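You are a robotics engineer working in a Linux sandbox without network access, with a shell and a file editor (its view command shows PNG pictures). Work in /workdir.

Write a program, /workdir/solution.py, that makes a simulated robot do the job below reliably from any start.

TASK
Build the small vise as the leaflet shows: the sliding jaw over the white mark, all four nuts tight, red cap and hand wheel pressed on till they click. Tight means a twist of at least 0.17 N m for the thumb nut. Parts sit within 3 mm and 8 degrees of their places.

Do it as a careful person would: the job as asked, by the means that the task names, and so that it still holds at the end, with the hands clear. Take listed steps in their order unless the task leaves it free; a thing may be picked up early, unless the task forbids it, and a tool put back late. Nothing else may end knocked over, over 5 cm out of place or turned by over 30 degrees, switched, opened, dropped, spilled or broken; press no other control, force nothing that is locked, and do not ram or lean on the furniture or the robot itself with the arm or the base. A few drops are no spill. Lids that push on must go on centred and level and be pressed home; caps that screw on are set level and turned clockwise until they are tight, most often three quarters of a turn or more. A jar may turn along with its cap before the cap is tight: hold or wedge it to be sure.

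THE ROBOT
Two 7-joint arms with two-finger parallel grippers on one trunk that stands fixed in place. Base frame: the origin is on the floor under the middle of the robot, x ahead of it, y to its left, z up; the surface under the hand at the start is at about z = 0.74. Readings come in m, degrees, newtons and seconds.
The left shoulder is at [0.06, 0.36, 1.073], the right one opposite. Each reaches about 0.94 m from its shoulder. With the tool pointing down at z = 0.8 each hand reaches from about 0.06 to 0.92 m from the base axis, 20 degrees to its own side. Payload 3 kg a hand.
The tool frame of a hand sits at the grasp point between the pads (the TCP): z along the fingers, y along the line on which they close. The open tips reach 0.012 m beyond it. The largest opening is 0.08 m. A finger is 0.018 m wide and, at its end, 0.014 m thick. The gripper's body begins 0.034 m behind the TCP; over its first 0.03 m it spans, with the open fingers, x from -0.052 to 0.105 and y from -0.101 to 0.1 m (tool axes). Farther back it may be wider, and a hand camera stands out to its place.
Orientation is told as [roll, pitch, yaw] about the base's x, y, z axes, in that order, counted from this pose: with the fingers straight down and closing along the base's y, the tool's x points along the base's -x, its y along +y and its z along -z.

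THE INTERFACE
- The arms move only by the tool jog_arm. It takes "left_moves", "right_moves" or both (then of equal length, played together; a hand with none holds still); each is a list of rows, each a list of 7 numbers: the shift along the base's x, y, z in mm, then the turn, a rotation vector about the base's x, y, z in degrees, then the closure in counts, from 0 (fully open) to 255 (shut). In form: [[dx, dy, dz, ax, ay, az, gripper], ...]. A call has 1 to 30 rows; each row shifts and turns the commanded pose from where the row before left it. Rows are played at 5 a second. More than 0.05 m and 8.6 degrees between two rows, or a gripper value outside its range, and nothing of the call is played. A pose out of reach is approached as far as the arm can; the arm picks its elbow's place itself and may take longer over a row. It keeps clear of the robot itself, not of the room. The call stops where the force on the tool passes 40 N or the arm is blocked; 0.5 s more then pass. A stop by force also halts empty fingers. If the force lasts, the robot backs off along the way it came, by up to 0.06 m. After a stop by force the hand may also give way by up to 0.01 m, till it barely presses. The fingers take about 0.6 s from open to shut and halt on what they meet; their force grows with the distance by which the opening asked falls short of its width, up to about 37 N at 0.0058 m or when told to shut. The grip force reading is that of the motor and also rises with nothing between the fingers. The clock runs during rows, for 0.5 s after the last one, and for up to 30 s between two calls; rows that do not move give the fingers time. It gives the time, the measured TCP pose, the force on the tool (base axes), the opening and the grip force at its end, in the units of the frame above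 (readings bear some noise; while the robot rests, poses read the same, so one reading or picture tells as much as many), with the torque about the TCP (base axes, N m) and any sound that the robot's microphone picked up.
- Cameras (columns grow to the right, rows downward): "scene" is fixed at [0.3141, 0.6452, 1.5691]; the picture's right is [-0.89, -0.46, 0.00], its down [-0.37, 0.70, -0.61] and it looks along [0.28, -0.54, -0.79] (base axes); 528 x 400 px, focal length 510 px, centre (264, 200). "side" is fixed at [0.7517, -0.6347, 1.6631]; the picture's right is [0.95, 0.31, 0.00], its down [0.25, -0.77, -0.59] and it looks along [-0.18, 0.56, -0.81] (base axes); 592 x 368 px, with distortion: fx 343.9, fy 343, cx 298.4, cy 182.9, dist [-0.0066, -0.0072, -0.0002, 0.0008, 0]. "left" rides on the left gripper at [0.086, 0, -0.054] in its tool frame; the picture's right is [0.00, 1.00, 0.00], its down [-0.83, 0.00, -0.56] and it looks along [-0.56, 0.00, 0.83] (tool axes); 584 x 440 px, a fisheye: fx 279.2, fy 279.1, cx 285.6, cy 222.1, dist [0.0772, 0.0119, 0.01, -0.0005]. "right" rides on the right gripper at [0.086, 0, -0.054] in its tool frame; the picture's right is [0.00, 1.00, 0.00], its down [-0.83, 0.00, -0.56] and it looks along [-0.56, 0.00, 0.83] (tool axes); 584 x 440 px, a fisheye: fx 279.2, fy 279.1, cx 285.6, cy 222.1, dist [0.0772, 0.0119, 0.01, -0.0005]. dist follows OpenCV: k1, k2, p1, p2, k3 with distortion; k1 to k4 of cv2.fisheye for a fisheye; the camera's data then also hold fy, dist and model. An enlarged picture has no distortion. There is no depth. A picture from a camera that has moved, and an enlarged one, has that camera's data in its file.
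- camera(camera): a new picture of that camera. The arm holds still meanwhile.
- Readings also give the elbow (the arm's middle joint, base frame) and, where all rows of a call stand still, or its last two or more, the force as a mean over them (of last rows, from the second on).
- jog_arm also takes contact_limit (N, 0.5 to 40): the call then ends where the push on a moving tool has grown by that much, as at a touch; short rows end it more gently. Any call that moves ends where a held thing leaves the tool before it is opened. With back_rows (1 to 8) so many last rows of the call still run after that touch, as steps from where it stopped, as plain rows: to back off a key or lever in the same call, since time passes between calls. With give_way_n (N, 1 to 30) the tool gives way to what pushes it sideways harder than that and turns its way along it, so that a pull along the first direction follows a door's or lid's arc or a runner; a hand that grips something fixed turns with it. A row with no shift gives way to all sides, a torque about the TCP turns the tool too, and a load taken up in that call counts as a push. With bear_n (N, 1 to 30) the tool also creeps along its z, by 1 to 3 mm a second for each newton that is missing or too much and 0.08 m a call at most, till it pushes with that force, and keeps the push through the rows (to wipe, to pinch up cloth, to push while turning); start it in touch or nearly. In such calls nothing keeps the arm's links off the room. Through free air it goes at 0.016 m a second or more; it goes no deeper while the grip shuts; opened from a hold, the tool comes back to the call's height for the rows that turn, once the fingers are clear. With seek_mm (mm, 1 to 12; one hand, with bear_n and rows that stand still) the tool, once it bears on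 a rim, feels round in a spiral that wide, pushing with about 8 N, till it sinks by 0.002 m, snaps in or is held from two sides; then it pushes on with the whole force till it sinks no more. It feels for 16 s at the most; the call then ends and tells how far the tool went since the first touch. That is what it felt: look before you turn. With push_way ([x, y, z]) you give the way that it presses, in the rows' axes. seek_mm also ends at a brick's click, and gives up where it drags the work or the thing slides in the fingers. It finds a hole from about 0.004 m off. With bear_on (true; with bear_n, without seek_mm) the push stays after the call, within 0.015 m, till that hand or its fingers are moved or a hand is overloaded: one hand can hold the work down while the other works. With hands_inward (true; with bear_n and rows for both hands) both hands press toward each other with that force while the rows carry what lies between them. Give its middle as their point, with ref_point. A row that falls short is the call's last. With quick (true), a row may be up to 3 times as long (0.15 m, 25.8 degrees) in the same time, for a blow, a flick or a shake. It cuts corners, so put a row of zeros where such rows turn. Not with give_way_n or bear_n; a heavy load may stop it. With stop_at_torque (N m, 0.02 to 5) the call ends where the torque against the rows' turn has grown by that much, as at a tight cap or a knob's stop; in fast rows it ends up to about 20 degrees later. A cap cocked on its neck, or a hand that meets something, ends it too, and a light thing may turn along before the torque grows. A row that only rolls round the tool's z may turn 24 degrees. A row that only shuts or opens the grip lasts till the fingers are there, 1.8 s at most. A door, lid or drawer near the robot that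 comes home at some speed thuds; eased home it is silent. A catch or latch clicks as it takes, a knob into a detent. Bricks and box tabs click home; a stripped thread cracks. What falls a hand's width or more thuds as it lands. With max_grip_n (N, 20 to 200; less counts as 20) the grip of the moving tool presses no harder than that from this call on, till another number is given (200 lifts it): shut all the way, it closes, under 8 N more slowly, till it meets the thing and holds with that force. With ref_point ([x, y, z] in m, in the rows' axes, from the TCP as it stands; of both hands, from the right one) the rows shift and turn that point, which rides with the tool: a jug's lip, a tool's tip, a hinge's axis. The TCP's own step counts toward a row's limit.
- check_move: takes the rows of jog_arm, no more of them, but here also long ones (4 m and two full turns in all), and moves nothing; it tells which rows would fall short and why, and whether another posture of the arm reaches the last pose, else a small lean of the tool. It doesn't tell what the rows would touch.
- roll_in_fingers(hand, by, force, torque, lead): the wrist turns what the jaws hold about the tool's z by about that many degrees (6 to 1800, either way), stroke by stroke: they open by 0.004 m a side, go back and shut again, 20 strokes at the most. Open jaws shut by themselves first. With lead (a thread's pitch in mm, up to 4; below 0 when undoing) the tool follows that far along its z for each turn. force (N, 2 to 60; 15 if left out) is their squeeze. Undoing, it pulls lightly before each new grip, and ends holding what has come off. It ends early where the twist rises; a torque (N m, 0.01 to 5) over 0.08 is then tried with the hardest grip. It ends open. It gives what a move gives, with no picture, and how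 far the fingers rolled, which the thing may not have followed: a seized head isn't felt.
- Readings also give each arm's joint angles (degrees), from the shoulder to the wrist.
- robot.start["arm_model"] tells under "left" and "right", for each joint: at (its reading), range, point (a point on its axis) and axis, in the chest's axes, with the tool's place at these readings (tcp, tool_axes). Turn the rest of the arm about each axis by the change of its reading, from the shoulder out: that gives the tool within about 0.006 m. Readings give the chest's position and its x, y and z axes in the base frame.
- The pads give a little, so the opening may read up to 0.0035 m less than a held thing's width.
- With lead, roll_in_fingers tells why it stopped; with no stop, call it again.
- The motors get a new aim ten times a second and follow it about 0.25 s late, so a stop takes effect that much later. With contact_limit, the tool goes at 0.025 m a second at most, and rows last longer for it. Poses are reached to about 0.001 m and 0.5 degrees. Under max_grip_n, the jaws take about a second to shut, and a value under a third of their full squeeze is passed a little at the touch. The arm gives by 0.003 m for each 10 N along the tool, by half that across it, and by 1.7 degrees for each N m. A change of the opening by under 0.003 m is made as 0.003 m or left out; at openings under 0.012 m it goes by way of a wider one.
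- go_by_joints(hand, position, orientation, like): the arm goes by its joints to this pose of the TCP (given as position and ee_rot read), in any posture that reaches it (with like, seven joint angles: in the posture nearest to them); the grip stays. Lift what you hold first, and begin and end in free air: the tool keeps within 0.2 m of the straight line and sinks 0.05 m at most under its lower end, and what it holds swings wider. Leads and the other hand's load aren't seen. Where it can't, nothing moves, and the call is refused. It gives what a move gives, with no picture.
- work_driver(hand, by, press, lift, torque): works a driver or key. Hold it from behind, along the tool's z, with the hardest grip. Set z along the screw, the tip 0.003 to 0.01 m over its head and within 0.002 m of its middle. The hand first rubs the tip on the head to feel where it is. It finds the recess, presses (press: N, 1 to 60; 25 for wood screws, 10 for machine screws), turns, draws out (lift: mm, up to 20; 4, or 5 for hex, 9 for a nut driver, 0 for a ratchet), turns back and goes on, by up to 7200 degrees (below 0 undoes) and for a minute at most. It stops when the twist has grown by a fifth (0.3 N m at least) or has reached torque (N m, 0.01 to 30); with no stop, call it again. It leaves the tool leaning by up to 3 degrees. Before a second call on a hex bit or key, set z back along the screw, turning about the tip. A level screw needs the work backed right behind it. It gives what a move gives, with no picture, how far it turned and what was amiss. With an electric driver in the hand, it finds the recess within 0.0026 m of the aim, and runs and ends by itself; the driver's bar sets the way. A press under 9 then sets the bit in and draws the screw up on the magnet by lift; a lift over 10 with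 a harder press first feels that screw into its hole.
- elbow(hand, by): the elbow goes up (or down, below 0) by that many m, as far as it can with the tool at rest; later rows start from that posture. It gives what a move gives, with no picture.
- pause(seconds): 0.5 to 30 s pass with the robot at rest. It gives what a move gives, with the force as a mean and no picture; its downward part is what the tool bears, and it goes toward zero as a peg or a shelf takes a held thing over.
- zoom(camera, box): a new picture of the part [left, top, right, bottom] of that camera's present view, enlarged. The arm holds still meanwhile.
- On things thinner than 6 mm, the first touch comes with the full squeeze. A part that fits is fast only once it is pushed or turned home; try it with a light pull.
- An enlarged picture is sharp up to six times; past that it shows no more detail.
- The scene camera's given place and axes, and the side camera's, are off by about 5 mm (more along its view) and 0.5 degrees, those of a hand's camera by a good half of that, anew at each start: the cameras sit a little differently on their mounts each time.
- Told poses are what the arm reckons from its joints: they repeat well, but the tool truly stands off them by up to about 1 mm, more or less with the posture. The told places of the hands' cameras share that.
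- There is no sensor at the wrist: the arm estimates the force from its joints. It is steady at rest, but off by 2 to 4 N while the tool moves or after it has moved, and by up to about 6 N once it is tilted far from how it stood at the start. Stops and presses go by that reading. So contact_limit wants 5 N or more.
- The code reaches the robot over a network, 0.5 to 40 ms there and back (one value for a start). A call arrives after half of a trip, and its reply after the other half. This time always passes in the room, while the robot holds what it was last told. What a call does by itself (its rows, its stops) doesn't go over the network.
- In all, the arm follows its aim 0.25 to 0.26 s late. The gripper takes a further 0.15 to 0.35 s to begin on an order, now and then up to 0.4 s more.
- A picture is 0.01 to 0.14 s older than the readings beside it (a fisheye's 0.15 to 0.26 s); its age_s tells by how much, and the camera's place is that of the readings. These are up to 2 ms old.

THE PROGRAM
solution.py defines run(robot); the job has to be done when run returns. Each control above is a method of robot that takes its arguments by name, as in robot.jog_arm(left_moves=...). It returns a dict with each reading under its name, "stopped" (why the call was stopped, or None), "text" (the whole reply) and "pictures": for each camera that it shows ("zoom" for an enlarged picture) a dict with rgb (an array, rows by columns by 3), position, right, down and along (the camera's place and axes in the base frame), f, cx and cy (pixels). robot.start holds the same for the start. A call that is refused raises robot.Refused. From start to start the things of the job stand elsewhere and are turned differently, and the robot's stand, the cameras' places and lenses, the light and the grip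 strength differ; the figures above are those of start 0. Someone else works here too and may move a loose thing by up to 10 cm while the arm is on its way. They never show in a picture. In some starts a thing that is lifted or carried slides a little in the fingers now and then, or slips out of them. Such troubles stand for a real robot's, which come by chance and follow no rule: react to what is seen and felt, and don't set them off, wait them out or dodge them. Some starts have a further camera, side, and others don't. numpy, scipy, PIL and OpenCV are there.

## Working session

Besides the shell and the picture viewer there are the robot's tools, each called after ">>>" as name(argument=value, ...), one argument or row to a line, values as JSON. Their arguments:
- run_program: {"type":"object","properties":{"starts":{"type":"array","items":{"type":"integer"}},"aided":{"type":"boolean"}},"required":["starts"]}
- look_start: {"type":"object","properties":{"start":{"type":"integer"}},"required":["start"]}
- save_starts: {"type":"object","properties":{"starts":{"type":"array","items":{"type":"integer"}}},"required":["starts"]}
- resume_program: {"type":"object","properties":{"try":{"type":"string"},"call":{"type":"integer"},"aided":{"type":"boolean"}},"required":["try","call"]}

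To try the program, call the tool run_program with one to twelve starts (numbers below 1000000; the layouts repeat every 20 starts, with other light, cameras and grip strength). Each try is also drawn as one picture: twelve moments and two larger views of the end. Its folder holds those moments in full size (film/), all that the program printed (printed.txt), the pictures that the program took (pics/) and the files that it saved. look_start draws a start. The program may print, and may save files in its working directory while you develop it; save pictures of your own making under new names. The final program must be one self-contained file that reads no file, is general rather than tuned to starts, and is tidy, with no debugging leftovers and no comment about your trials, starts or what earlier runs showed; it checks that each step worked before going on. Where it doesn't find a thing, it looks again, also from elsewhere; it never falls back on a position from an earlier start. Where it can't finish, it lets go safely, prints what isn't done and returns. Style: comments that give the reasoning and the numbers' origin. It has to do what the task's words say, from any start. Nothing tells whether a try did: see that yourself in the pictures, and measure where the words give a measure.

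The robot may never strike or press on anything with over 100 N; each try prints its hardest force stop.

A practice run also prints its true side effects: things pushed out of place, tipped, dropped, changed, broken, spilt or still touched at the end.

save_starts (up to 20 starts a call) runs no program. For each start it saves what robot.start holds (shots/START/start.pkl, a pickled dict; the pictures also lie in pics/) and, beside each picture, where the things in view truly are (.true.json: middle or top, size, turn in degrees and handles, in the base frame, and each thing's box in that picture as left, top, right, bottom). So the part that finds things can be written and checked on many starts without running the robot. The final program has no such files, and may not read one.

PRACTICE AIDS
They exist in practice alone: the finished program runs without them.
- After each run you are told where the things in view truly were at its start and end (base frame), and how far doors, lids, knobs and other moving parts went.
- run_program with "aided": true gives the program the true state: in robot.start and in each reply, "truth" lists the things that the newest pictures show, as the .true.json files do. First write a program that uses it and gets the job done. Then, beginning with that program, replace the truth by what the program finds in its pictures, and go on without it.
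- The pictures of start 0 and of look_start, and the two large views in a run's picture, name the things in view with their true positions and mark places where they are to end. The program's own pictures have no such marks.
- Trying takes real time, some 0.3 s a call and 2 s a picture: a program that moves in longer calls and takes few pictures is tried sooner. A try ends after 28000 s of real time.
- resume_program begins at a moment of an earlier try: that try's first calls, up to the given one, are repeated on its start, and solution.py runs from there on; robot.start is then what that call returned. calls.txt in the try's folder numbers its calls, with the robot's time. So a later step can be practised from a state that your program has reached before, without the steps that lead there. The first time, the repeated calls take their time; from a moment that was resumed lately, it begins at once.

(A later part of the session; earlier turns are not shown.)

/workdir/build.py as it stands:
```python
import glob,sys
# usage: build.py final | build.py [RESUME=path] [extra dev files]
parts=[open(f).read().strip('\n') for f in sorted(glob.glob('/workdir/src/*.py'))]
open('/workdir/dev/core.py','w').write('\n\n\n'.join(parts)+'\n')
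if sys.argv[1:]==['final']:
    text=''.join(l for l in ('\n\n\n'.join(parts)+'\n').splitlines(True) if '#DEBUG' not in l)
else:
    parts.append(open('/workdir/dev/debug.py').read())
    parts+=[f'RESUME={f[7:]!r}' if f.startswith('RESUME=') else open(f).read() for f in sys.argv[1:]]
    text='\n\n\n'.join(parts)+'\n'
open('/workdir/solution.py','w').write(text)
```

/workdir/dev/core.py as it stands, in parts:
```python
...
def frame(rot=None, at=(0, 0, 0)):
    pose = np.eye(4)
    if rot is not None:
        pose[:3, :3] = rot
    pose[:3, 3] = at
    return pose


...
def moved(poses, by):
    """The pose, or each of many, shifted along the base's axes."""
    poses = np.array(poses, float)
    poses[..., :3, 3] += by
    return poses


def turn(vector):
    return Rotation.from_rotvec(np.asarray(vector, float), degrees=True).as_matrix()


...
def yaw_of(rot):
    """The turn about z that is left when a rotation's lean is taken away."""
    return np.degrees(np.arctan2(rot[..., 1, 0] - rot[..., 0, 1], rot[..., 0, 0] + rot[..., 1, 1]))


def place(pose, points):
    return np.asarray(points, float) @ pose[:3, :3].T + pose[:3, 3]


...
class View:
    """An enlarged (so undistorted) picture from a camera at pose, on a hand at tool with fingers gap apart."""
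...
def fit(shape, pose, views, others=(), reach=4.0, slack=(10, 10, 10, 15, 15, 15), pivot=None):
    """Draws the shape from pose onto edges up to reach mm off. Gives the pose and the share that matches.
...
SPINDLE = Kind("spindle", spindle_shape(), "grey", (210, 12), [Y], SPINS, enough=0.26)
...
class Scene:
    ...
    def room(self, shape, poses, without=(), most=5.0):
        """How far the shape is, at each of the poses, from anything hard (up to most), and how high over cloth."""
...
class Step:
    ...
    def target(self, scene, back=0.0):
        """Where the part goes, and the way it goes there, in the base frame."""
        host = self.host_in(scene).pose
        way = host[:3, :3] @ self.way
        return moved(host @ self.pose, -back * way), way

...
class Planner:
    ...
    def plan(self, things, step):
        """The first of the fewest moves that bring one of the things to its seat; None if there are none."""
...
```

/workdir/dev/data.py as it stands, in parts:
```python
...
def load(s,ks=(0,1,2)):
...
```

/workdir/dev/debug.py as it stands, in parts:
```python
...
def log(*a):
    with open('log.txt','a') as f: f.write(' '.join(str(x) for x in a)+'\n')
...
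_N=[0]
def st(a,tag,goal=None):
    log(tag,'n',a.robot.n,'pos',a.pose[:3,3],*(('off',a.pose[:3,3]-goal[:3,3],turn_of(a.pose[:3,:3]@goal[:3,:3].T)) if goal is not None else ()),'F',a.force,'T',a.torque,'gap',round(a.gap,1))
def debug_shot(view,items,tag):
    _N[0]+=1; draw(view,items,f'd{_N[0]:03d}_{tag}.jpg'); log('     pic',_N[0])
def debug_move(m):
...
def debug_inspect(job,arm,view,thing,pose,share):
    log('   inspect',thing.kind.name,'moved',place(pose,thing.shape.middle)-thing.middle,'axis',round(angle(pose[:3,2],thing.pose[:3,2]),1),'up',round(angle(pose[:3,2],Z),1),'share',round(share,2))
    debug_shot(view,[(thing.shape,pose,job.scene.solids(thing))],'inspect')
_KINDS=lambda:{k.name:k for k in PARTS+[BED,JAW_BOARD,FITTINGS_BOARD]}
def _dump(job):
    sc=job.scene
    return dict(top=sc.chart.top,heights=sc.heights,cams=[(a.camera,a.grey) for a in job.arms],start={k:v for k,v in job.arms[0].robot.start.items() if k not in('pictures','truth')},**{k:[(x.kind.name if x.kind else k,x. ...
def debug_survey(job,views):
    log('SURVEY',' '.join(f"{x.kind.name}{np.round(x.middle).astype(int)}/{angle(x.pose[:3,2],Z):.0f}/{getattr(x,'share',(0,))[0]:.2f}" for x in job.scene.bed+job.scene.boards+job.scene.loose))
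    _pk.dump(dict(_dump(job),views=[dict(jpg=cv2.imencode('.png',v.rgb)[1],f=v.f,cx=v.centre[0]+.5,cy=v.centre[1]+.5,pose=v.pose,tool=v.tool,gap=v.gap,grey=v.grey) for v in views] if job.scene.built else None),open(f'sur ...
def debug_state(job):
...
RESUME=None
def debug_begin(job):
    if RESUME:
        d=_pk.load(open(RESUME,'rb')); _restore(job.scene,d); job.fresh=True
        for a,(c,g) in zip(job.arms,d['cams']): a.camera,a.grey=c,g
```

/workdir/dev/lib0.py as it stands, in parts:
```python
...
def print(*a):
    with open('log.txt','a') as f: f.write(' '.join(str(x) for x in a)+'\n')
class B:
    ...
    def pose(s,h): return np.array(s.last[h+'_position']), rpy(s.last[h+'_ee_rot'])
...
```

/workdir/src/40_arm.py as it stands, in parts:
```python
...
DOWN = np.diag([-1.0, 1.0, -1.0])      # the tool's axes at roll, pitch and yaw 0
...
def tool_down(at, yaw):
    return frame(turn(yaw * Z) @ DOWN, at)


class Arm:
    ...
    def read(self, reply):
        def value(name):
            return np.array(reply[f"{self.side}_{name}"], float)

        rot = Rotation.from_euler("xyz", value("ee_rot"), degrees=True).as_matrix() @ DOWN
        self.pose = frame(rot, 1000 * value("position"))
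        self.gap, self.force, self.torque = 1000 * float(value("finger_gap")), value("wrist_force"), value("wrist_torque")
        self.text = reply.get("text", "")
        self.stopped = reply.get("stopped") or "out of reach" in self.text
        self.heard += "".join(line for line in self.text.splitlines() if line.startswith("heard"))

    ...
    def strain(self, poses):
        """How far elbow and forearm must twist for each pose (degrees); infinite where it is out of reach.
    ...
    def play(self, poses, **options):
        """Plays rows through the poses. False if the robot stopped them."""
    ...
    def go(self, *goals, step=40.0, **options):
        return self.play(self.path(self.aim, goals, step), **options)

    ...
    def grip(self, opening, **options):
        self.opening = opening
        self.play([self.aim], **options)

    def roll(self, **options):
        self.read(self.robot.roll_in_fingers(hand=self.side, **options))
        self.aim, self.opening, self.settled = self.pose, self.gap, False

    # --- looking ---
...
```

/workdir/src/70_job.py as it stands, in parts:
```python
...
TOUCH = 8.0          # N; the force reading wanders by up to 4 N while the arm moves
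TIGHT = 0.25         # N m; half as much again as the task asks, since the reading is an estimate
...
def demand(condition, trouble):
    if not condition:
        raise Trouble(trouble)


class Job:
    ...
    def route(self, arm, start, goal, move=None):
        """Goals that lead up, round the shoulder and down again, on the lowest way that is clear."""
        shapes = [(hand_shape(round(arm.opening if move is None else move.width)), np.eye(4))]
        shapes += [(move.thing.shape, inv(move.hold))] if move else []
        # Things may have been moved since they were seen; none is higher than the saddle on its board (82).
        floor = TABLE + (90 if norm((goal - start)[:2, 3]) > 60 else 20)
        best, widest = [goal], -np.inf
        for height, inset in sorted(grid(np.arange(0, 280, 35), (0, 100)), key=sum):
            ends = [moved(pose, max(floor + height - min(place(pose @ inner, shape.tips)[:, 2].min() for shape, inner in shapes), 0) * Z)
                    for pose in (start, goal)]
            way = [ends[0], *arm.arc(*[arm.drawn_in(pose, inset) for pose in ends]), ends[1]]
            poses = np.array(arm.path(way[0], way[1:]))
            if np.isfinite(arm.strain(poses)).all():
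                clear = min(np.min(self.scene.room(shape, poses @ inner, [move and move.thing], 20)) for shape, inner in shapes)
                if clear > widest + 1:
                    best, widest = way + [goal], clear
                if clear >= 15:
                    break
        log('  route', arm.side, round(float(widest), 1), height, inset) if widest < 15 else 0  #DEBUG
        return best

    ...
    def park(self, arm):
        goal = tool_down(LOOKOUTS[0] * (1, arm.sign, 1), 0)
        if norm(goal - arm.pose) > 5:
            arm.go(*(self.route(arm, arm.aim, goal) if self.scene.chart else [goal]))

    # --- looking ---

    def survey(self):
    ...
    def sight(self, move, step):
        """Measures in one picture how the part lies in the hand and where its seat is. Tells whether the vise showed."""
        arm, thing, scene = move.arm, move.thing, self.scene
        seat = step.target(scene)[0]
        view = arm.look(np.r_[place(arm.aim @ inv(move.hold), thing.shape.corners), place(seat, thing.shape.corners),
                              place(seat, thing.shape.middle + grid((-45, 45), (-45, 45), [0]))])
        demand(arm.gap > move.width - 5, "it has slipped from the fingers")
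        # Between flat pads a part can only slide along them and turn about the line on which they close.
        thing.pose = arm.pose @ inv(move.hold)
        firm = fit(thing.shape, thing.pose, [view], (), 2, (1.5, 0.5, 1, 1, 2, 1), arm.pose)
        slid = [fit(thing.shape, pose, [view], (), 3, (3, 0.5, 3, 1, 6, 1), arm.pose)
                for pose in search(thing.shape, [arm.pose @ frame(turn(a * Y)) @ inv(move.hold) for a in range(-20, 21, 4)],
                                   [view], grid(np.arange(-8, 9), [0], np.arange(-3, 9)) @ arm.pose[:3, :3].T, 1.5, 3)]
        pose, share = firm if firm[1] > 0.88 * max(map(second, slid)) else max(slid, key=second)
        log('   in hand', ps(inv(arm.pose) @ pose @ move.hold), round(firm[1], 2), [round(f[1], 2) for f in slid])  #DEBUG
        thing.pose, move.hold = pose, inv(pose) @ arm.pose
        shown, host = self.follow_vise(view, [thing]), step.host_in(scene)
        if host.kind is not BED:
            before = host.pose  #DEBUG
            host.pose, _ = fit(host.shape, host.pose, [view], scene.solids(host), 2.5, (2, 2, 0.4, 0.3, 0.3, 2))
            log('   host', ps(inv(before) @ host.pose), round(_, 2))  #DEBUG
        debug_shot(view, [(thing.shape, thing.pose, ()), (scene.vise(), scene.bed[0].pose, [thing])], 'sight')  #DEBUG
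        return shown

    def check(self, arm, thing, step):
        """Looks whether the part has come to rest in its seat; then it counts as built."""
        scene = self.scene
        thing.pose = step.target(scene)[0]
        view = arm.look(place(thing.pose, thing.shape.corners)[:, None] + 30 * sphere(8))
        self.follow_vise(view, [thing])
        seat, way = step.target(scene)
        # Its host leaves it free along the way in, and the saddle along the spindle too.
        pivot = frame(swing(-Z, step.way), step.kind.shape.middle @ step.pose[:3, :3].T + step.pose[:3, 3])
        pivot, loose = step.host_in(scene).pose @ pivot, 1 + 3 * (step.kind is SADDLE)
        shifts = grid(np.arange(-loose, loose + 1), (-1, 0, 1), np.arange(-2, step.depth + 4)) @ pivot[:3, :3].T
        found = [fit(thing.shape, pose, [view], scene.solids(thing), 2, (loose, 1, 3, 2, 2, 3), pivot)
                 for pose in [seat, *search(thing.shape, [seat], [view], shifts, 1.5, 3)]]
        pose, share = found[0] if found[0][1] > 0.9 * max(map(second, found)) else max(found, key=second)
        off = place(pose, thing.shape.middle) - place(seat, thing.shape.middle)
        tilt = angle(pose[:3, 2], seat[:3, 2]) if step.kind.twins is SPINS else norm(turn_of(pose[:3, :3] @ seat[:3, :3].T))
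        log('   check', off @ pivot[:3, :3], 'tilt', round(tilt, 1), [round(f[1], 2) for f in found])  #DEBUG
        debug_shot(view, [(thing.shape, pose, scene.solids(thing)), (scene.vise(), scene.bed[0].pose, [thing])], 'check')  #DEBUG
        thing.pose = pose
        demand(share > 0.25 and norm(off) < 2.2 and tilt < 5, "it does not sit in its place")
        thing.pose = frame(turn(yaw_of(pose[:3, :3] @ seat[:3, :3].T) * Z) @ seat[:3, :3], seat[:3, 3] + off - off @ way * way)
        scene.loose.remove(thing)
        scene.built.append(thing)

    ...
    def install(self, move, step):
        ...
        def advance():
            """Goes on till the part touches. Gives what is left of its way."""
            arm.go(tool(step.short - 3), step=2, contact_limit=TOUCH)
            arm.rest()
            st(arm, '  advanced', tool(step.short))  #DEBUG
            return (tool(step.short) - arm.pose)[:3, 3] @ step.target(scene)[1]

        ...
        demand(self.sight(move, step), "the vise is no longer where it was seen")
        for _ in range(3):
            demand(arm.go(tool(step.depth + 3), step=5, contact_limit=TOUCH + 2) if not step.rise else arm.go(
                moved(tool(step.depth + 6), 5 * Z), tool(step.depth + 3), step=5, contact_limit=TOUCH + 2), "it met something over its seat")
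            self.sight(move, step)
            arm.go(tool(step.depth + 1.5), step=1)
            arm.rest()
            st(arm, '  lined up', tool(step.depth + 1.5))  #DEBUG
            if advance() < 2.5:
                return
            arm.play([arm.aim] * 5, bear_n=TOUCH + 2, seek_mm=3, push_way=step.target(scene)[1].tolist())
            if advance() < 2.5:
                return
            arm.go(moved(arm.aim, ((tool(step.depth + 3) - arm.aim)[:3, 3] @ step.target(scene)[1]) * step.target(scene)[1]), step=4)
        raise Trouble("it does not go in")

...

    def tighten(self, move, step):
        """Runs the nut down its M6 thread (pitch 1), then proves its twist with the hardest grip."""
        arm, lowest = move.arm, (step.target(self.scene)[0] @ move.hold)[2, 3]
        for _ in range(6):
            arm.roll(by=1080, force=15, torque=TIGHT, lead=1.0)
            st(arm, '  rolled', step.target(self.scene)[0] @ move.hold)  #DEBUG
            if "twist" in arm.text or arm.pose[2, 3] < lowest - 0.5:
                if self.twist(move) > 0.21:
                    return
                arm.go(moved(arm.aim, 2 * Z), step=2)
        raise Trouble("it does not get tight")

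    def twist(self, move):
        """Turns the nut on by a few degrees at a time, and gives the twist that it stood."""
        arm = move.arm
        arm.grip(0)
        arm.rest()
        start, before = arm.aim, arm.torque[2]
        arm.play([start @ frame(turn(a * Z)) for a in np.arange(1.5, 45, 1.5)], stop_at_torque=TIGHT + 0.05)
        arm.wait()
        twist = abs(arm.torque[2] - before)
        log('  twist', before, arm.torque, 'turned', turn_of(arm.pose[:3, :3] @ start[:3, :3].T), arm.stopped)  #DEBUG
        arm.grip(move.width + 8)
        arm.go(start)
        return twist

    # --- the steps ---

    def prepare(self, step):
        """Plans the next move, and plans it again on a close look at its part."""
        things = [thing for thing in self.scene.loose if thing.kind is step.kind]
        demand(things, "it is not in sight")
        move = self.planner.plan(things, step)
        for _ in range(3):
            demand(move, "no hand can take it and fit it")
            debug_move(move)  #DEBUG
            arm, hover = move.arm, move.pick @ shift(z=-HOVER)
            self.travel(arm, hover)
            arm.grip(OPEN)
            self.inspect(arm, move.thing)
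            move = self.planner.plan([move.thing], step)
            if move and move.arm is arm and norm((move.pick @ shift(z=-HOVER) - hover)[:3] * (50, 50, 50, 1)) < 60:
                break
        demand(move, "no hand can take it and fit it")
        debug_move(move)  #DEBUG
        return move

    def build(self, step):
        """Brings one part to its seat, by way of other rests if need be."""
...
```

```bash
cd /workdir && grep -B8 -A3 "stopped on its way" runs/018_start2/log.txt | cut -c1-400; sed -n 150,156p runs/018_start2/calls.txt | cut -c1-300; python - <<'E'
import pickle
o=pickle.load(open('/workdir/shots/0/start.pkl','rb')); print(o['arm_model']['left']); print(o['arm_model']['right']['range'])
E
ls runs/018_start2 runs/018_start2/pics | head -40; grep -h "route" runs/018*/log.txt
```

```text
STEP 3 nut call 142 real 283 sim 191
 move right nut final cost 0.6 w 24 hold [ 0.  0. 17.] pick [ 566.62 -322.84  773.95] 1 put [559.84 -39.2  834.47] 0
   inspect nut moved [ 1.5   0.56 -2.18] axis 1.0 up 0.7 share 0.67
     pic 13
   settled True [ 567.5  -322.47  755.81] r[  0.06   0.11 111.54]
 move right nut final cost 0.9 w 24 hold [ 0.  0. 17.] pick [ 567.53 -322.46  772.81] 0 put [559.84 -39.2  834.47] 0
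  gripped n 152 pos [ 567.7 -322.5  772.8] F [-0.7  0.2  0.7] T [ 0.03 -0.13  0.06] gap 24.0
   # 154 jog_arm stopped in row 3 (right hand): the held thing left the tool; the commanded pose is now the measured one  
TROUBLE nut the arm was stopped on its way call 154
STEP 3 nut call 159 real 310 sim 218
SURVEY bed[647 -28 780]/0/0.68 fittings board[ 585 -279  748]/0/0.87 jaw board[608 244 749]/0/0.83 nut[ 590 -278  764]/2/0.70 nut[ 567 -322  764]/1/0.68 nut[ 444 -214  751]/45/0.66 nut[ 655 -179  753]/68/0.60 face[596 360 769]/1/0.74 sliding jaw[538 249 771]/0/0.74 cap[ 715 -197  748]/1/0.70 face[658 335 768]/1/0.70 saddle[618 242 790]/0/0.69 wheel[ 667 -314  775]/90/0.59
 move right nut final cost 0.8 w 24 hold [ 0.  0. 17.] pick [ 590.72 -277.95  773.91] 2 put [560.28 -39.31 835.43] 0
150 204.9 s pause
151 206.0 s jog_arm
152 207.0 s pause
153 208.5 s jog_arm
154 209.6 s jog_arm
155 210.7 s jog_arm
156 212.2 s jog_arm
{'at': [11.23, 4.0, 5.02, 109.76, -0.4, 66.25, 16.42], 'range': [[-164.0, 164.0], [-99.0, 99.0], [-164.0, 164.0], [6.0, 174.0], [-164.0, 164.0], [-33.0, 179.0], [-209.0, 119.0]], 'point': [[0.06, 0.36, 0.0], [0.06, 0.36, 0.0], [0.0816, 0.3557, 0.3152], [0.1606, 0.3327, 0.3095], [0.5299, 0.2246, 0.2304], [0.5299, 0.2246, 0.2304], [0.6143, 0.1998, 0.1234]], 'axis': [[0.0, 0.0, -1.0], [0.1948, 0.9808, 0.0], [-0.0685, 0.0136, -0.9976], [0.2796, 0.9601, -0.0061], [-0.8781, 0.2583, 0.4027], [0.2823, 0.9593, 0.0003], [-0.0001, -0.0002, 1.0]], 'slides': [False, False, False, False, False, False, False], 'tcp': [0.6143, 0.1998, 0.0234], 'tool_axes': [[-1.0, -0.0004, -0.0001], [-0.0004, 1.0, 0.0002], [0.0001, 0.0002, -1.0]]}
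[[-164.0, 164.0], [-99.0, 99.0], [-164.0, 164.0], [6.0, 174.0], [-164.0, 164.0], [-33.0, 179.0], [-209.0, 119.0]]
runs/018_start2:
calls.txt
d001_inspect.jpg
d002_sight.jpg
d003_sight.jpg
d004_check.jpg
d005_inspect.jpg
d006_sight.jpg
d007_sight.jpg
d008_check.jpg
d009_inspect.jpg
d010_sight.jpg
d011_sight.jpg
d012_check.jpg
d013_inspect.jpg
d014_inspect.jpg
d015_sight.jpg
d016_sight.jpg
d017_inspect.jpg
d018_sight.jpg
film
film.png
log.txt
pics
printed.txt
solution.py
state113.pkl
state142.pkl
state159.pkl
state257.pkl
state86.pkl
survey211.pkl
survey309.pkl
survey58.pkl

runs/018_start2/pics:
000_left.json
000_left.png
000_right.json
000_right.png
```

```bash
cd /workdir
python - <<'E'
p='/workdir/src/70_job.py'; s=open(p).read()
a=s.index("    def tighten(self"); b=s.index("    # --- the steps ---")
s=s[:a]+'''    def tighten(self, move, step):
        """Runs the nut down its M6 thread (pitch 1) till the robot feels the twist."""
        arm, left = move.arm, step.short
        seated = tool_down(place(step.target(self.scene)[0], (0, 0, 16.5)), yaw_of(move.put[:3, :3] @ DOWN))
        for _ in range(5):
            left -= arm.roll(by=1080, force=15, torque=TIGHT, lead=1.0 if left > 0 else 0) / 360
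            tight = "twist" in arm.text
            st(arm, f'  rolled {left:.1f}', seated)  #DEBUG
            # The hand lags behind the lead and may be left at the end of its last joint.
            arm.go(moved(seated, max(left, 0) * Z * (not tight)), step=8.3)
            if tight:
                break
        demand(tight, "it does not get tight")
        # For a margin, the hardest grip goes on over more than one flute of the rim.
        arm.grip(0)
        arm.play([arm.aim @ frame(turn(a * Z)) for a in range(3, 70, 3)], stop_at_torque=1.5 * TIGHT)
        st(arm, '  twisted', seated)  #DEBUG

'''+s[b:]
s=s.replace('''            if np.isfinite(arm.strain(poses)).all():
                clear = min(np.min(self.scene.room(shape, poses @ inner, [move and move.thing], 20)) for shape, inner in shapes)
                if clear > widest + 1:
                    best, widest = way + [goal], clear
                if clear >= 15:
                    break
''','''            clear = min(np.min(self.scene.room(shape, poses @ inner, [move and move.thing], 20)) for shape, inner in shapes)
            clear -= 20 * np.isinf(arm.strain(poses)).any()
            if clear > widest + 1:
                best, widest = way + [goal], clear
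            if clear >= 15:
                break
''')
s=s.replace('''            if advance() < 2.5:
                return
            arm.play([arm.aim] * 5, bear_n=TOUCH + 2, seek_mm=3, push_way=step.target(scene)[1].tolist())
            if advance() < 2.5:
''','''            if advance() < 2.5:
                return
            arm.play([arm.aim] * 5, bear_n=TOUCH + 2, seek_mm=3, push_way=step.target(scene)[1].tolist())
            if advance() < max(2.5, (step.depth - step.short) / 3):
''')
s=s.replace('''            arm.go(*(self.route(arm, arm.aim, goal) if self.scene.chart else [goal]))
''','''            arm.go(*(self.route(arm, arm.aim, goal) if self.scene.chart else [goal]))
        if arm.twisted and norm(goal - arm.pose) < 20:
            arm.untwist()
''')
s=s.replace('''        move = self.planner.plan(things, step)
        for _ in range(3):
''','''        move = self.planner.plan(things, step)
        if move and move.arm.twisted:
            self.park(move.arm)
        for _ in range(3):
''')
open(p,'w').write(s)
p='/workdir/src/40_arm.py'; s=open(p).read()
s=s.replace('''        self.read(self.robot.roll_in_fingers(hand=self.side, **options))
        self.aim, self.opening, self.settled = self.pose, self.gap, False
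''','''        """Gives the degrees that the fingers rolled."""
        reply = self.robot.roll_in_fingers(hand=self.side, **options)
        self.read(reply)
        self.aim, self.opening, self.settled = self.pose, self.gap, False
        return abs(float(reply["fingers rolled"]))

    def untwist(self):
        """Brings the elbow back over the forearm; once swung aside, it stays so and costs reach."""
        wrist, plane = self.wrist(self.pose)
        try:
            self.read(self.robot.go_by_joints(
                hand=self.side, position=(self.pose[:3, 3] / 1000).tolist(),
                orientation=Rotation.from_matrix(self.pose[:3, :3] @ DOWN).as_euler("xyz", degrees=True).tolist(),
                like=[float(-self.sign * plane), -20, 0, 143, 0, 55, float(wrist)]))
            self.aim, self.settled = self.pose, False
        except self.robot.Refused:
            pass
        log('  untwist', self.twisted, self.text.split('joint angles')[1 + (self.sign < 0)][:60])  #DEBUG
''')
s=s.replace('''        self.text = reply.get("text", "")
''','''        self.twisted, self.text = abs(value("joint angles")[2]) > 60, reply.get("text", "")
''')
open(p,'w').write(s)
p='/workdir/dev/debug.py'; s=open(p).read()
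s=s.replace('''def debug_shot(view,items,tag):
    _N[0]+=1;''','''def _pack(v): return dict(jpg=cv2.imencode('.jpg',v.rgb,[cv2.IMWRITE_JPEG_QUALITY,98,cv2.IMWRITE_JPEG_SAMPLING_FACTOR,cv2.IMWRITE_JPEG_SAMPLING_FACTOR_444])[1],f=v.f,cx=v.centre[0]+.5,cy=v.centre[1]+.5,pose=v.pose,tool=v.tool,gap=v.gap,grey=v.grey)
def _unpack(d): return View(dict(d,rgb=cv2.imdecode(d['jpg'],1)),d['pose'],d['tool'],d['gap'],d['grey'])
_JOB=[None]
def debug_shot(view,items,tag,**more):
    _N[0]+=1; _pk.dump(dict(_dump(_JOB[0]),view=_pack(view),poses=[i[1] for i in items],**more),open(f'd{_N[0]:03d}_{tag}.pkl','wb'));''')
s=s.replace("views=[dict(jpg=cv2.imencode('.png',v.rgb)[1],f=v.f,cx=v.centre[0]+.5,cy=v.centre[1]+.5,pose=v.pose,tool=v.tool,gap=v.gap,grey=v.grey) for v in views] if job.scene.built else None","views=[_pack(v) for v in views]")
s=s.replace("def debug_begin(job):\n","def debug_begin(job):\n    _JOB[0]=job\n")
s=s.replace("'inspect')","'inspect',kind=thing.kind.name,prior=thing.pose)")
open(p,'w').write(s)
p='/workdir/src/70_job.py'; s=open(p).read()
s=s.replace("        firm = fit(thing.shape","        prior = thing.pose  #DEBUG\n        firm = fit(thing.shape")
s=s.replace("[thing])], 'sight')","[thing])], 'sight', kind=thing.kind.name, prior=prior)").replace("[thing])], 'check')","[thing])], 'check', kind=thing.kind.name, prior=seat)")
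s=s.replace("firm if firm[1] > 0.88 * max","firm if firm[1] > (0.6 if thing.kind is SPINDLE else 0.88) * max")
open(p,'w').write(s)
E
python build.py; grep -n "fingers rolled" -r runs/013_start11/*.txt | head -3
```

```text
runs/013_start11/log.txt:49:   # 60 roll_in_fingers fingers rolled: 880.0 | strokes: 6  
runs/013_start11/log.txt:52:   # 61 roll_in_fingers fingers rolled: 890.0 | strokes: 6  
runs/013_start11/log.txt:55:   # 62 roll_in_fingers fingers rolled: 370.0 | strokes: 6 | stopped: the twist at the wrist rose to the torque asked for  
```

```bash
cd /workdir && python - <<'E'
p='/workdir/src/40_arm.py'; s=open(p).read()
s=s.replace('''        reply = self.robot.roll_in_fingers(hand=self.side, **options)
        self.read(reply)
''','''        self.read(self.robot.roll_in_fingers(hand=self.side, **options))
''').replace('''abs(float(reply["fingers rolled"]))''','''abs(float(self.text.split("fingers rolled:")[1].split()[0]))''')
open(p,'w').write(s)
E
python build.py
```

```text
(no output)
```

>>> run_program(
  starts=[0,2,3,4,5,6,11,12],
)

```text
start 0: the program ran to its end; ended at 1617 s after 557 calls; force stops 0; side effects: none; picture: runs/020_start0/film.png
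truly, at the start (base frame, m): blue vise bed middle [0.665, -0.023, 0.779], turned 142.0 degrees; vise spindle middle [0.683, 0.205, 0.77], turned 176.0 degrees; bronze saddle middle [0.743, 0.272, 0.779], turned 113.0 degrees; fixed jaw middle [0.485, 0.32, 0.771], turned 12.0 degrees; sliding jaw middle [0.473, 0.223, 0.771], turned 179.0 degrees; spindle keep middle [0.493, 0.108, 0.763], turned -178.0 degrees; copper jaw face middle [0.56, 0.183, 0.768], turned 100.0 degrees; copper jaw face middle [0.588, 0.114, 0.768], turned -61.0 degrees; thumb nut middle [0.563, -0.269, 0.763], turned 17.0 degrees; thumb nut middle [0.64, -0.439, 0.752], turned 9.0 degrees; thumb nut middle [0.489, -0.283, 0.763], turned 95.0 degrees; thumb nut middle [0.552, -0.317, 0.763], turned 67.0 degrees; retaining cap middle [0.554, -0.383, 0.763], turned 175.0 degrees; hand wheel middle [0.632, -0.379, 0.774], turned -71.0 degrees; fittings board middle [0.548, -0.346, 0.748], turned -84.0 degrees; jaw board middle [0.583, 0.211, 0.754], turned -93.0 degrees
truly, at the end (base frame, m): blue vise bed middle [0.665, -0.024, 0.779], turned 141.0 degrees; vise spindle middle [0.645, -0.008, 0.775], turned 51.0 degrees; bronze saddle middle [0.645, -0.008, 0.789], turned 142.0 degrees; fixed jaw middle [0.727, -0.073, 0.797], turned 141.0 degrees; sliding jaw middle [0.648, -0.009, 0.797], turned 142.0 degrees; spindle keep middle [0.6, 0.029, 0.789], turned 141.0 degrees; copper jaw face middle [0.711, -0.06, 0.8], turned 141.0 degrees; copper jaw face middle [0.667, -0.024, 0.8], turned -38.0 degrees; thumb nut middle [0.617, 0.049, 0.803], turned 31.0 degrees; thumb nut middle [0.584, 0.008, 0.803], turned -149.0 degrees; thumb nut middle [0.715, -0.096, 0.819], turned 81.0 degrees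; thumb nut middle [0.747, -0.056, 0.819], turned 55.0 degrees; retaining cap middle [0.645, -0.008, 0.819], turned -154.0 degrees; hand wheel middle [0.563, 0.059, 0.775], turned -128.0 degrees; blue work t-shirt middle [0.623, -0.603, 0.792], its own corners (two of the hem, then the upper outer ends) [[0.542, -0.586, 0.742], [0.565, -0.584, 0.741], [0.546, -0.64, 0.763], [0.539, -0.615, 0.741]], the middle of its top edge [0.65, -0.611, 0.841], 11% lying open; yellow polishing cloth middle [0.63, 0.437, 0.759], its own corners [[0.765, 0.42, 0.741], [0.641, 0.396, 0.741], [0.52, 0.511, 0.741], [0.603, 0.381, 0.742]], 21% lying open
nut: it is no longer where it was seen
The vise is built.

start 2: the program ran to its end; ended at 1333 s after 616 calls; force stops 0; side effects: none; picture: runs/020_start2/film.png
truly, at the start (base frame, m): blue vise bed middle [0.648, -0.028, 0.779], turned -10.0 degrees; vise spindle middle [0.707, 0.228, 0.77], turned 170.0 degrees; bronze saddle middle [0.619, 0.242, 0.789], turned -174.0 degrees; fixed jaw middle [0.503, 0.349, 0.771], turned 36.0 degrees; sliding jaw middle [0.538, 0.249, 0.771], turned -99.0 degrees; spindle keep middle [0.482, 0.189, 0.763], turned -90.0 degrees; copper jaw face middle [0.658, 0.335, 0.768], turned 59.0 degrees; copper jaw face middle [0.596, 0.36, 0.768], turned 126.0 degrees; thumb nut middle [0.656, -0.179, 0.752], turned -46.0 degrees; thumb nut middle [0.445, -0.214, 0.75], turned 58.0 degrees; thumb nut middle [0.567, -0.322, 0.763], turned 77.0 degrees; thumb nut middle [0.591, -0.278, 0.763], turned 81.0 degrees; retaining cap middle [0.716, -0.196, 0.747], turned 178.0 degrees; hand wheel middle [0.668, -0.314, 0.774], turned -68.0 degrees; jaw board middle [0.608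, 0.245, 0.754], turned -99.0 degrees; fittings board middle [0.585, -0.279, 0.748], turned -86.0 degrees
truly, at the end (base frame, m): blue vise bed middle [0.648, -0.028, 0.779], turned -10.0 degrees; vise spindle middle [0.673, -0.033, 0.775], turned -100.0 degrees; bronze saddle middle [0.619, 0.242, 0.789], turned -174.0 degrees; fixed jaw middle [0.571, -0.015, 0.797], turned -10.0 degrees; sliding jaw middle [0.538, 0.249, 0.771], turned -99.0 degrees; spindle keep middle [0.73, -0.043, 0.789], turned -10.0 degrees; copper jaw face middle [0.658, 0.335, 0.768], turned 59.0 degrees; copper jaw face middle [0.596, 0.36, 0.768], turned 126.0 degrees; thumb nut middle [0.725, -0.068, 0.803], turned -15.0 degrees; thumb nut middle [0.644, -0.158, 0.747], turned 26.0 degrees; thumb nut middle [0.561, -0.039, 0.819], turned 90.0 degrees; thumb nut middle [0.57, 0.012, 0.819], turned 87.0 degrees; retaining cap middle [0.716, -0.196, 0.747], turned 178.0 degrees; hand wheel middle [0.668, -0.314, 0.774], turned -32.0 degrees; blue work t-shirt middle [0.623, -0.553, 0.793], its own corners (two of the hem, then the upper outer ends) [[0.541, -0.536, 0.742], [0.565, -0.534, 0.741], [0.546, -0.59, 0.763], [0.538, -0.565, 0.741]], the middle of its top edge [0.651, -0.562, 0.841], 10% lying open; yellow polishing cloth middle [0.63, 0.487, 0.759], its own corners [[0.765, 0.47, 0.741], [0.641, 0.446, 0.741], [0.52, 0.561, 0.741], [0.603, 0.431, 0.742]], 21% lying open
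nut: the fingers did not close on it
nut: the arm was stopped on its way
nut: no hand can take it and fit it
nut: the arm was stopped on its way
nut: no hand can take it and fit it
nut: no hand can take it and fit it
Not done: nut, saddle, sliding jaw, cap, face, face, wheel

start 3: the program ran to its end; ended at 1033 s after 402 calls; force stops 0; side effects: none; picture: runs/020_start3/film.png
truly, at the start (base frame, m): blue vise bed middle [0.694, -0.097, 0.779], turned -137.0 degrees; vise spindle middle [0.73, 0.215, 0.77], turned 179.0 degrees; bronze saddle middle [0.676, 0.147, 0.789], turned 176.0 degrees; fixed jaw middle [0.52, 0.325, 0.771], turned -75.0 degrees; sliding jaw middle [0.526, 0.205, 0.771], turned 144.0 degrees; spindle keep middle [0.56, 0.13, 0.763], turned -90.0 degrees; copper jaw face middle [0.784, 0.205, 0.752], turned 111.0 degrees; copper jaw face middle [0.656, 0.286, 0.768], turned -154.0 degrees; thumb nut middle [0.756, -0.301, 0.763], turned -112.0 degrees; thumb nut middle [0.618, -0.378, 0.763], turned -66.0 degrees; thumb nut middle [0.527, -0.356, 0.763], turned -172.0 degrees; thumb nut middle [0.673, -0.237, 0.747], turned -108.0 degrees; retaining cap middle [0.686, -0.425, 0.763], turned 46.0 degrees; hand wheel middle [0.721, -0.389, 0.774], turned -88.0 degrees; fittings board middle [0.649, -0.334, 0.748], turned -100.0 degrees; jaw board middle [0.63, 0.215, 0.754], turned -90.0 degrees
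truly, at the end (base frame, m): 
nut: the fingers did not close on it
nut: it does not get tight
nut: no hand can take it and fit it
Not done: nut, saddle, sliding jaw, cap, face, face, wheel

start 4: the program ran to its end; ended at 894 s after 385 calls; force stops 0; side effects: none; picture: runs/020_start4/film.png
truly, at the start (base frame, m): blue vise bed middle [0.472, -0.03, 0.779], turned -81.0 degrees; vise spindle middle [0.569, 0.275, 0.77], turned -176.0 degrees; bronze saddle middle [0.48, 0.298, 0.789], turned -90.0 degrees; fixed jaw middle [0.421, 0.361, 0.771], turned 81.0 degrees; sliding jaw middle [0.388, 0.265, 0.771], turned -175.0 degrees; spindle keep middle [0.405, 0.179, 0.763], turned -86.0 degrees; copper jaw face middle [0.509, 0.371, 0.768], turned 44.0 degrees; copper jaw face middle [0.489, 0.242, 0.768], turned 77.0 degrees; thumb nut middle [0.613, -0.208, 0.75], turned -28.0 degrees; thumb nut middle [0.335, -0.322, 0.752], turned -81.0 degrees; thumb nut middle [0.489, -0.236, 0.763], turned -162.0 degrees; thumb nut middle [0.412, -0.321, 0.763], turned 117.0 degrees; retaining cap middle [0.578, -0.258, 0.763], turned 180.0 degrees; hand wheel middle [0.555, -0.33, 0.774], turned -76.0 degrees; jaw board middle [0.469, 0.268, 0.754], turned -86.0 degrees; yellow polishing cloth middle [0.53, 0.487, 0.759], its own corners [[0.665, 0.47, 0.741], [0.541, 0.446, 0.741], [0.42, 0.561, 0.741], [0.503, 0.431, 0.742]], 21% lying open
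truly, at the end (base frame, m): blue vise bed middle [0.472, -0.03, 0.779], turned -81.0 degrees; vise spindle middle [0.475, -0.055, 0.775], turned -171.0 degrees; bronze saddle middle [0.48, 0.298, 0.789], turned -90.0 degrees; fixed jaw middle [0.46, 0.048, 0.797], turned -81.0 degrees; sliding jaw middle [0.388, 0.265, 0.771], turned -175.0 degrees; spindle keep middle [0.485, -0.113, 0.789], turned -81.0 degrees; copper jaw face middle [0.509, 0.371, 0.768], turned 44.0 degrees; copper jaw face middle [0.489, 0.242, 0.768], turned 77.0 degrees; thumb nut middle [0.463, -0.074, 0.786], turned -176.0 degrees; thumb nut middle [0.335, -0.322, 0.752], turned -81.0 degrees; thumb nut middle [0.433, 0.049, 0.819], turned -139.0 degrees; thumb nut middle [0.485, 0.057, 0.819], turned 151.0 degrees; retaining cap middle [0.578, -0.258, 0.763], turned 180.0 degrees; hand wheel middle [0.555, -0.33, 0.774], turned -52.0 degrees; blue work t-shirt middle [0.523, -0.553, 0.793], its own corners (two of the hem, then the upper outer ends) [[0.441, -0.536, 0.742], [0.465, -0.534, 0.741], [0.446, -0.59, 0.763], [0.438, -0.565, 0.741]], the middle of its top edge [0.551, -0.562, 0.841], 10% lying open; yellow polishing cloth middle [0.53, 0.487, 0.759], its own corners [[0.665, 0.47, 0.741], [0.541, 0.446, 0.741], [0.42, 0.561, 0.741], [0.503, 0.431, 0.742]], 21% lying open
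nut: it does not get tight
nut: the arm was stopped on its way
nut: the arm was stopped on its way
Not done: nut, nut, saddle, sliding jaw, cap, face, face, wheel

start 5: the program ran to its end; ended at 1880 s after 786 calls; force stops 0; side effects: none; picture: runs/020_start5/film.png
truly, at the start (base frame, m): blue vise bed middle [0.456, 0.065, 0.779], turned 25.0 degrees; vise spindle middle [0.507, 0.324, 0.77], turned -176.0 degrees; bronze saddle middle [0.438, 0.263, 0.789], turned 140.0 degrees; fixed jaw middle [0.366, 0.4, 0.771], turned 75.0 degrees; sliding jaw middle [0.338, 0.303, 0.771], turned -85.0 degrees; spindle keep middle [0.354, 0.201, 0.763], turned -120.0 degrees; copper jaw face middle [0.437, 0.339, 0.768], turned 93.0 degrees; copper jaw face middle [0.583, 0.373, 0.752], turned -15.0 degrees; thumb nut middle [0.453, -0.106, 0.747], turned 166.0 degrees; thumb nut middle [0.293, -0.304, 0.747], turned 139.0 degrees; thumb nut middle [0.449, -0.259, 0.763], turned 104.0 degrees; thumb nut middle [0.349, -0.243, 0.763], turned 21.0 degrees; retaining cap middle [0.506, -0.327, 0.747], turned -122.0 degrees; hand wheel middle [0.537, -0.27, 0.774], turned -74.0 degrees; jaw board middle [0.407, 0.316, 0.754], turned -85.0 degrees; vise leaflet middle [0.786, -0.087, 0.873], turned -80.0 degrees
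truly, at the end (base frame, m): blue vise bed middle [0.456, 0.065, 0.779], turned 24.0 degrees; vise spindle middle [0.478, 0.075, 0.775], turned -66.0 degrees; bronze saddle middle [0.477, 0.075, 0.789], turned -155.0 degrees; fixed jaw middle [0.384, 0.032, 0.797], turned 25.0 degrees; sliding jaw middle [0.475, 0.074, 0.797], turned 25.0 degrees; spindle keep middle [0.531, 0.099, 0.789], turned -156.0 degrees; copper jaw face middle [0.402, 0.04, 0.8], turned 25.0 degrees; copper jaw face middle [0.454, 0.064, 0.8], turned -155.0 degrees; thumb nut middle [0.52, 0.123, 0.803], turned -136.0 degrees; thumb nut middle [0.542, 0.075, 0.803], turned -154.0 degrees; thumb nut middle [0.39, 0.006, 0.819], turned 118.0 degrees; thumb nut middle [0.368, 0.054, 0.819], turned 24.0 degrees; retaining cap middle [0.477, 0.075, 0.819], turned 38.0 degrees; hand wheel middle [0.574, 0.119, 0.775], turned -66.0 degrees; blue work t-shirt middle [0.473, -0.503, 0.793], its own corners (two of the hem, then the upper outer ends) [[0.392, -0.486, 0.742], [0.415, -0.484, 0.741], [0.396, -0.54, 0.763], [0.389, -0.515, 0.741]], the middle of its top edge [0.501, -0.512, 0.841], 10% lying open; yellow polishing cloth middle [0.479, 0.537, 0.759], its own corners [[0.615, 0.52, 0.741], [0.491, 0.496, 0.741], [0.37, 0.611, 0.741], [0.453, 0.481, 0.742]], 21% lying open
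nut: the arm was stopped on its way
nut: it is no longer where it was seen
nut: the fingers met something
nut: it is no longer where it was seen
The vise is built.

start 6: the program ran to its end; ended at 199 s after 191 calls; force stops 0; side effects: none; picture: runs/020_start6/film.png
truly, at the start (base frame, m): blue vise bed middle [0.547, -0.201, 0.779], turned -165.0 degrees; vise spindle middle [0.575, 0.116, 0.77], turned 177.0 degrees; bronze saddle middle [0.632, 0.126, 0.778], turned 75.0 degrees; fixed jaw middle [0.409, 0.205, 0.771], turned -93.0 degrees; sliding jaw middle [0.405, 0.118, 0.771], turned -93.0 degrees; spindle keep middle [0.342, 0.017, 0.761], turned -27.0 degrees; copper jaw face middle [0.513, 0.23, 0.768], turned -62.0 degrees; copper jaw face middle [0.501, 0.184, 0.768], turned -95.0 degrees; thumb nut middle [0.604, -0.335, 0.749], turned 57.0 degrees; thumb nut middle [0.487, -0.305, 0.747], turned 118.0 degrees; thumb nut middle [0.393, -0.465, 0.763], turned 0.0 degrees; thumb nut middle [0.351, -0.394, 0.747], turned -175.0 degrees; retaining cap middle [0.479, -0.404, 0.763], turned 115.0 degrees; hand wheel middle [0.568, -0.472, 0.774], turned -74.0 degrees; fittings board middle [0.49, -0.429, 0.748], turned -92.0 degrees; jaw board middle [0.475, 0.121, 0.754], turned -93.0 degrees
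truly, at the end (base frame, m): blue vise bed middle [0.547, -0.201, 0.779], turned -165.0 degrees; vise spindle middle [0.522, -0.207, 0.775], turned 105.0 degrees; bronze saddle middle [0.632, 0.126, 0.778], turned 75.0 degrees; fixed jaw middle [0.409, 0.205, 0.771], turned -93.0 degrees; sliding jaw middle [0.405, 0.118, 0.771], turned -93.0 degrees; spindle keep middle [0.342, 0.017, 0.761], turned -27.0 degrees; copper jaw face middle [0.513, 0.23, 0.768], turned -62.0 degrees; copper jaw face middle [0.501, 0.184, 0.768], turned -95.0 degrees; thumb nut middle [0.604, -0.335, 0.749], turned 57.0 degrees; thumb nut middle [0.487, -0.305, 0.747], turned 118.0 degrees; thumb nut middle [0.393, -0.465, 0.763], turned 0.0 degrees; thumb nut middle [0.351, -0.394, 0.747], turned -175.0 degrees; retaining cap middle [0.479, -0.404, 0.763], turned 115.0 degrees; hand wheel middle [0.568, -0.472, 0.774], turned -74.0 degrees; blue work t-shirt middle [0.523, -0.703, 0.793], its own corners (two of the hem, then the upper outer ends) [[0.442, -0.686, 0.742], [0.465, -0.684, 0.741], [0.446, -0.74, 0.763], [0.439, -0.715, 0.741]], the middle of its top edge [0.551, -0.712, 0.841], 10% lying open; fittings board middle [0.49, -0.429, 0.748], turned -92.0 degrees
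spindle: it does not sit in its place
spindle: it is not in sight
spindle: it is not in sight
Not done: spindle, fixed jaw, keep, nut, nut, nut, nut, saddle, sliding jaw, cap, face, face, wheel

start 11: the program ran to its end; ended at 1408 s after 495 calls; force stops 0; side effects: none; picture: runs/020_start11/film.png
truly, at the start (base frame, m): blue vise bed middle [0.505, 0.042, 0.779], turned -25.0 degrees; vise spindle middle [0.534, 0.309, 0.77], turned -180.0 degrees; bronze saddle middle [0.633, 0.287, 0.773], turned -26.0 degrees; fixed jaw middle [0.349, 0.415, 0.771], turned 6.0 degrees; sliding jaw middle [0.364, 0.301, 0.771], turned -90.0 degrees; spindle keep middle [0.363, 0.201, 0.763], turned 162.0 degrees; copper jaw face middle [0.387, 0.348, 0.768], turned -96.0 degrees; copper jaw face middle [0.414, 0.409, 0.768], turned 62.0 degrees; thumb nut middle [0.508, -0.197, 0.763], turned 32.0 degrees; thumb nut middle [0.441, -0.237, 0.763], turned 168.0 degrees; thumb nut middle [0.375, -0.29, 0.763], turned 109.0 degrees; thumb nut middle [0.484, -0.291, 0.763], turned 11.0 degrees; retaining cap middle [0.313, -0.216, 0.747], turned 14.0 degrees; hand wheel middle [0.579, -0.303, 0.774], turned -90.0 degrees; fittings board middle [0.511, -0.244, 0.748], turned -104.0 degrees; jaw board middle [0.434, 0.308, 0.754], turned -90.0 degrees
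truly, at the end (base frame, m): blue vise bed middle [0.504, 0.042, 0.779], turned -26.0 degrees; vise spindle middle [0.527, 0.031, 0.775], turned -116.0 degrees; bronze saddle middle [0.527, 0.031, 0.789], turned -26.0 degrees; fixed jaw middle [0.433, 0.076, 0.797], turned -25.0 degrees; sliding jaw middle [0.524, 0.032, 0.797], turned -26.0 degrees; spindle keep middle [0.578, 0.006, 0.789], turned 155.0 degrees; copper jaw face middle [0.503, 0.043, 0.8], turned 154.0 degrees; copper jaw face middle [0.45, 0.067, 0.8], turned -26.0 degrees; thumb nut middle [0.417, 0.055, 0.819], turned 38.0 degrees; thumb nut middle [0.568, -0.017, 0.803], turned 172.0 degrees; thumb nut middle [0.59, 0.029, 0.803], turned 120.0 degrees; thumb nut middle [0.44, 0.102, 0.819], turned 31.0 degrees; retaining cap middle [0.527, 0.031, 0.819], turned 52.0 degrees; hand wheel middle [0.623, -0.014, 0.775], turned 66.0 degrees; blue work t-shirt middle [0.523, -0.503, 0.792], its own corners (two of the hem, then the upper outer ends) [[0.442, -0.486, 0.742], [0.465, -0.484, 0.741], [0.446, -0.54, 0.763], [0.439, -0.515, 0.741]], the middle of its top edge [0.551, -0.511, 0.841], 11% lying open; yellow polishing cloth middle [0.529, 0.537, 0.759], its own corners [[0.665, 0.52, 0.741], [0.541, 0.496, 0.741], [0.42, 0.611, 0.741], [0.503, 0.481, 0.742]], 21% lying open
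The vise is built.

start 12: the program ran to its end; ended at 820 s after 347 calls; force stops 0; side effects: none; picture: runs/020_start12/film.png
truly, at the start (base frame, m): blue vise bed middle [0.51, -0.081, 0.779], turned -143.0 degrees; vise spindle middle [0.618, 0.213, 0.77], turned 178.0 degrees; bronze saddle middle [0.571, 0.148, 0.789], turned 29.0 degrees; fixed jaw middle [0.411, 0.313, 0.771], turned -38.0 degrees; sliding jaw middle [0.677, 0.234, 0.755], turned 167.0 degrees; spindle keep middle [0.446, 0.132, 0.763], turned -91.0 degrees; copper jaw face middle [0.52, 0.294, 0.768], turned 179.0 degrees; copper jaw face middle [0.419, 0.233, 0.768], turned -125.0 degrees; thumb nut middle [0.55, -0.274, 0.763], turned -116.0 degrees; thumb nut middle [0.502, -0.377, 0.763], turned -58.0 degrees; thumb nut middle [0.67, -0.296, 0.75], turned 66.0 degrees; thumb nut middle [0.4, -0.364, 0.75], turned 108.0 degrees; retaining cap middle [0.419, -0.427, 0.747], turned -115.0 degrees; hand wheel middle [0.615, -0.37, 0.774], turned -72.0 degrees; fittings board middle [0.535, -0.329, 0.748], turned -90.0 degrees; vise leaflet middle [0.902, -0.013, 0.873], turned -96.0 degrees
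truly, at the end (base frame, m): blue vise bed middle [0.509, -0.079, 0.779], turned -141.0 degrees; vise spindle middle [0.489, -0.095, 0.775], turned 129.0 degrees; bronze saddle middle [0.571, 0.148, 0.789], turned 29.0 degrees; fixed jaw middle [0.572, -0.03, 0.797], turned -141.0 degrees; sliding jaw middle [0.677, 0.234, 0.755], turned 167.0 degrees; spindle keep middle [0.444, -0.131, 0.789], turned -142.0 degrees; copper jaw face middle [0.52, 0.294, 0.768], turned 179.0 degrees; copper jaw face middle [0.419, 0.233, 0.768], turned -125.0 degrees; thumb nut middle [0.559, -0.007, 0.819], turned 104.0 degrees; thumb nut middle [0.591, -0.047, 0.819], turned 152.0 degrees; thumb nut middle [0.67, -0.296, 0.75], turned 66.0 degrees; thumb nut middle [0.4, -0.364, 0.75], turned 108.0 degrees; retaining cap middle [0.419, -0.427, 0.747], turned -115.0 degrees; hand wheel middle [0.615, -0.37, 0.774], turned -53.0 degrees; blue work t-shirt middle [0.573, -0.603, 0.793], its own corners (two of the hem, then the upper outer ends) [[0.492, -0.586, 0.742], [0.515, -0.584, 0.741], [0.496, -0.64, 0.763], [0.489, -0.615, 0.741]], the middle of its top edge [0.601, -0.612, 0.841], 10% lying open; yellow polishing cloth middle [0.58, 0.437, 0.759], its own corners [[0.715, 0.42, 0.741], [0.591, 0.396, 0.741], [0.47, 0.511, 0.741], [0.553, 0.381, 0.742]], 21% lying open
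nut: the fingers did not close on it
nut: it does not sit in its place
nut: it did not come up
Not done: nut, nut, nut, saddle, sliding jaw, cap, face, face, wheel
```

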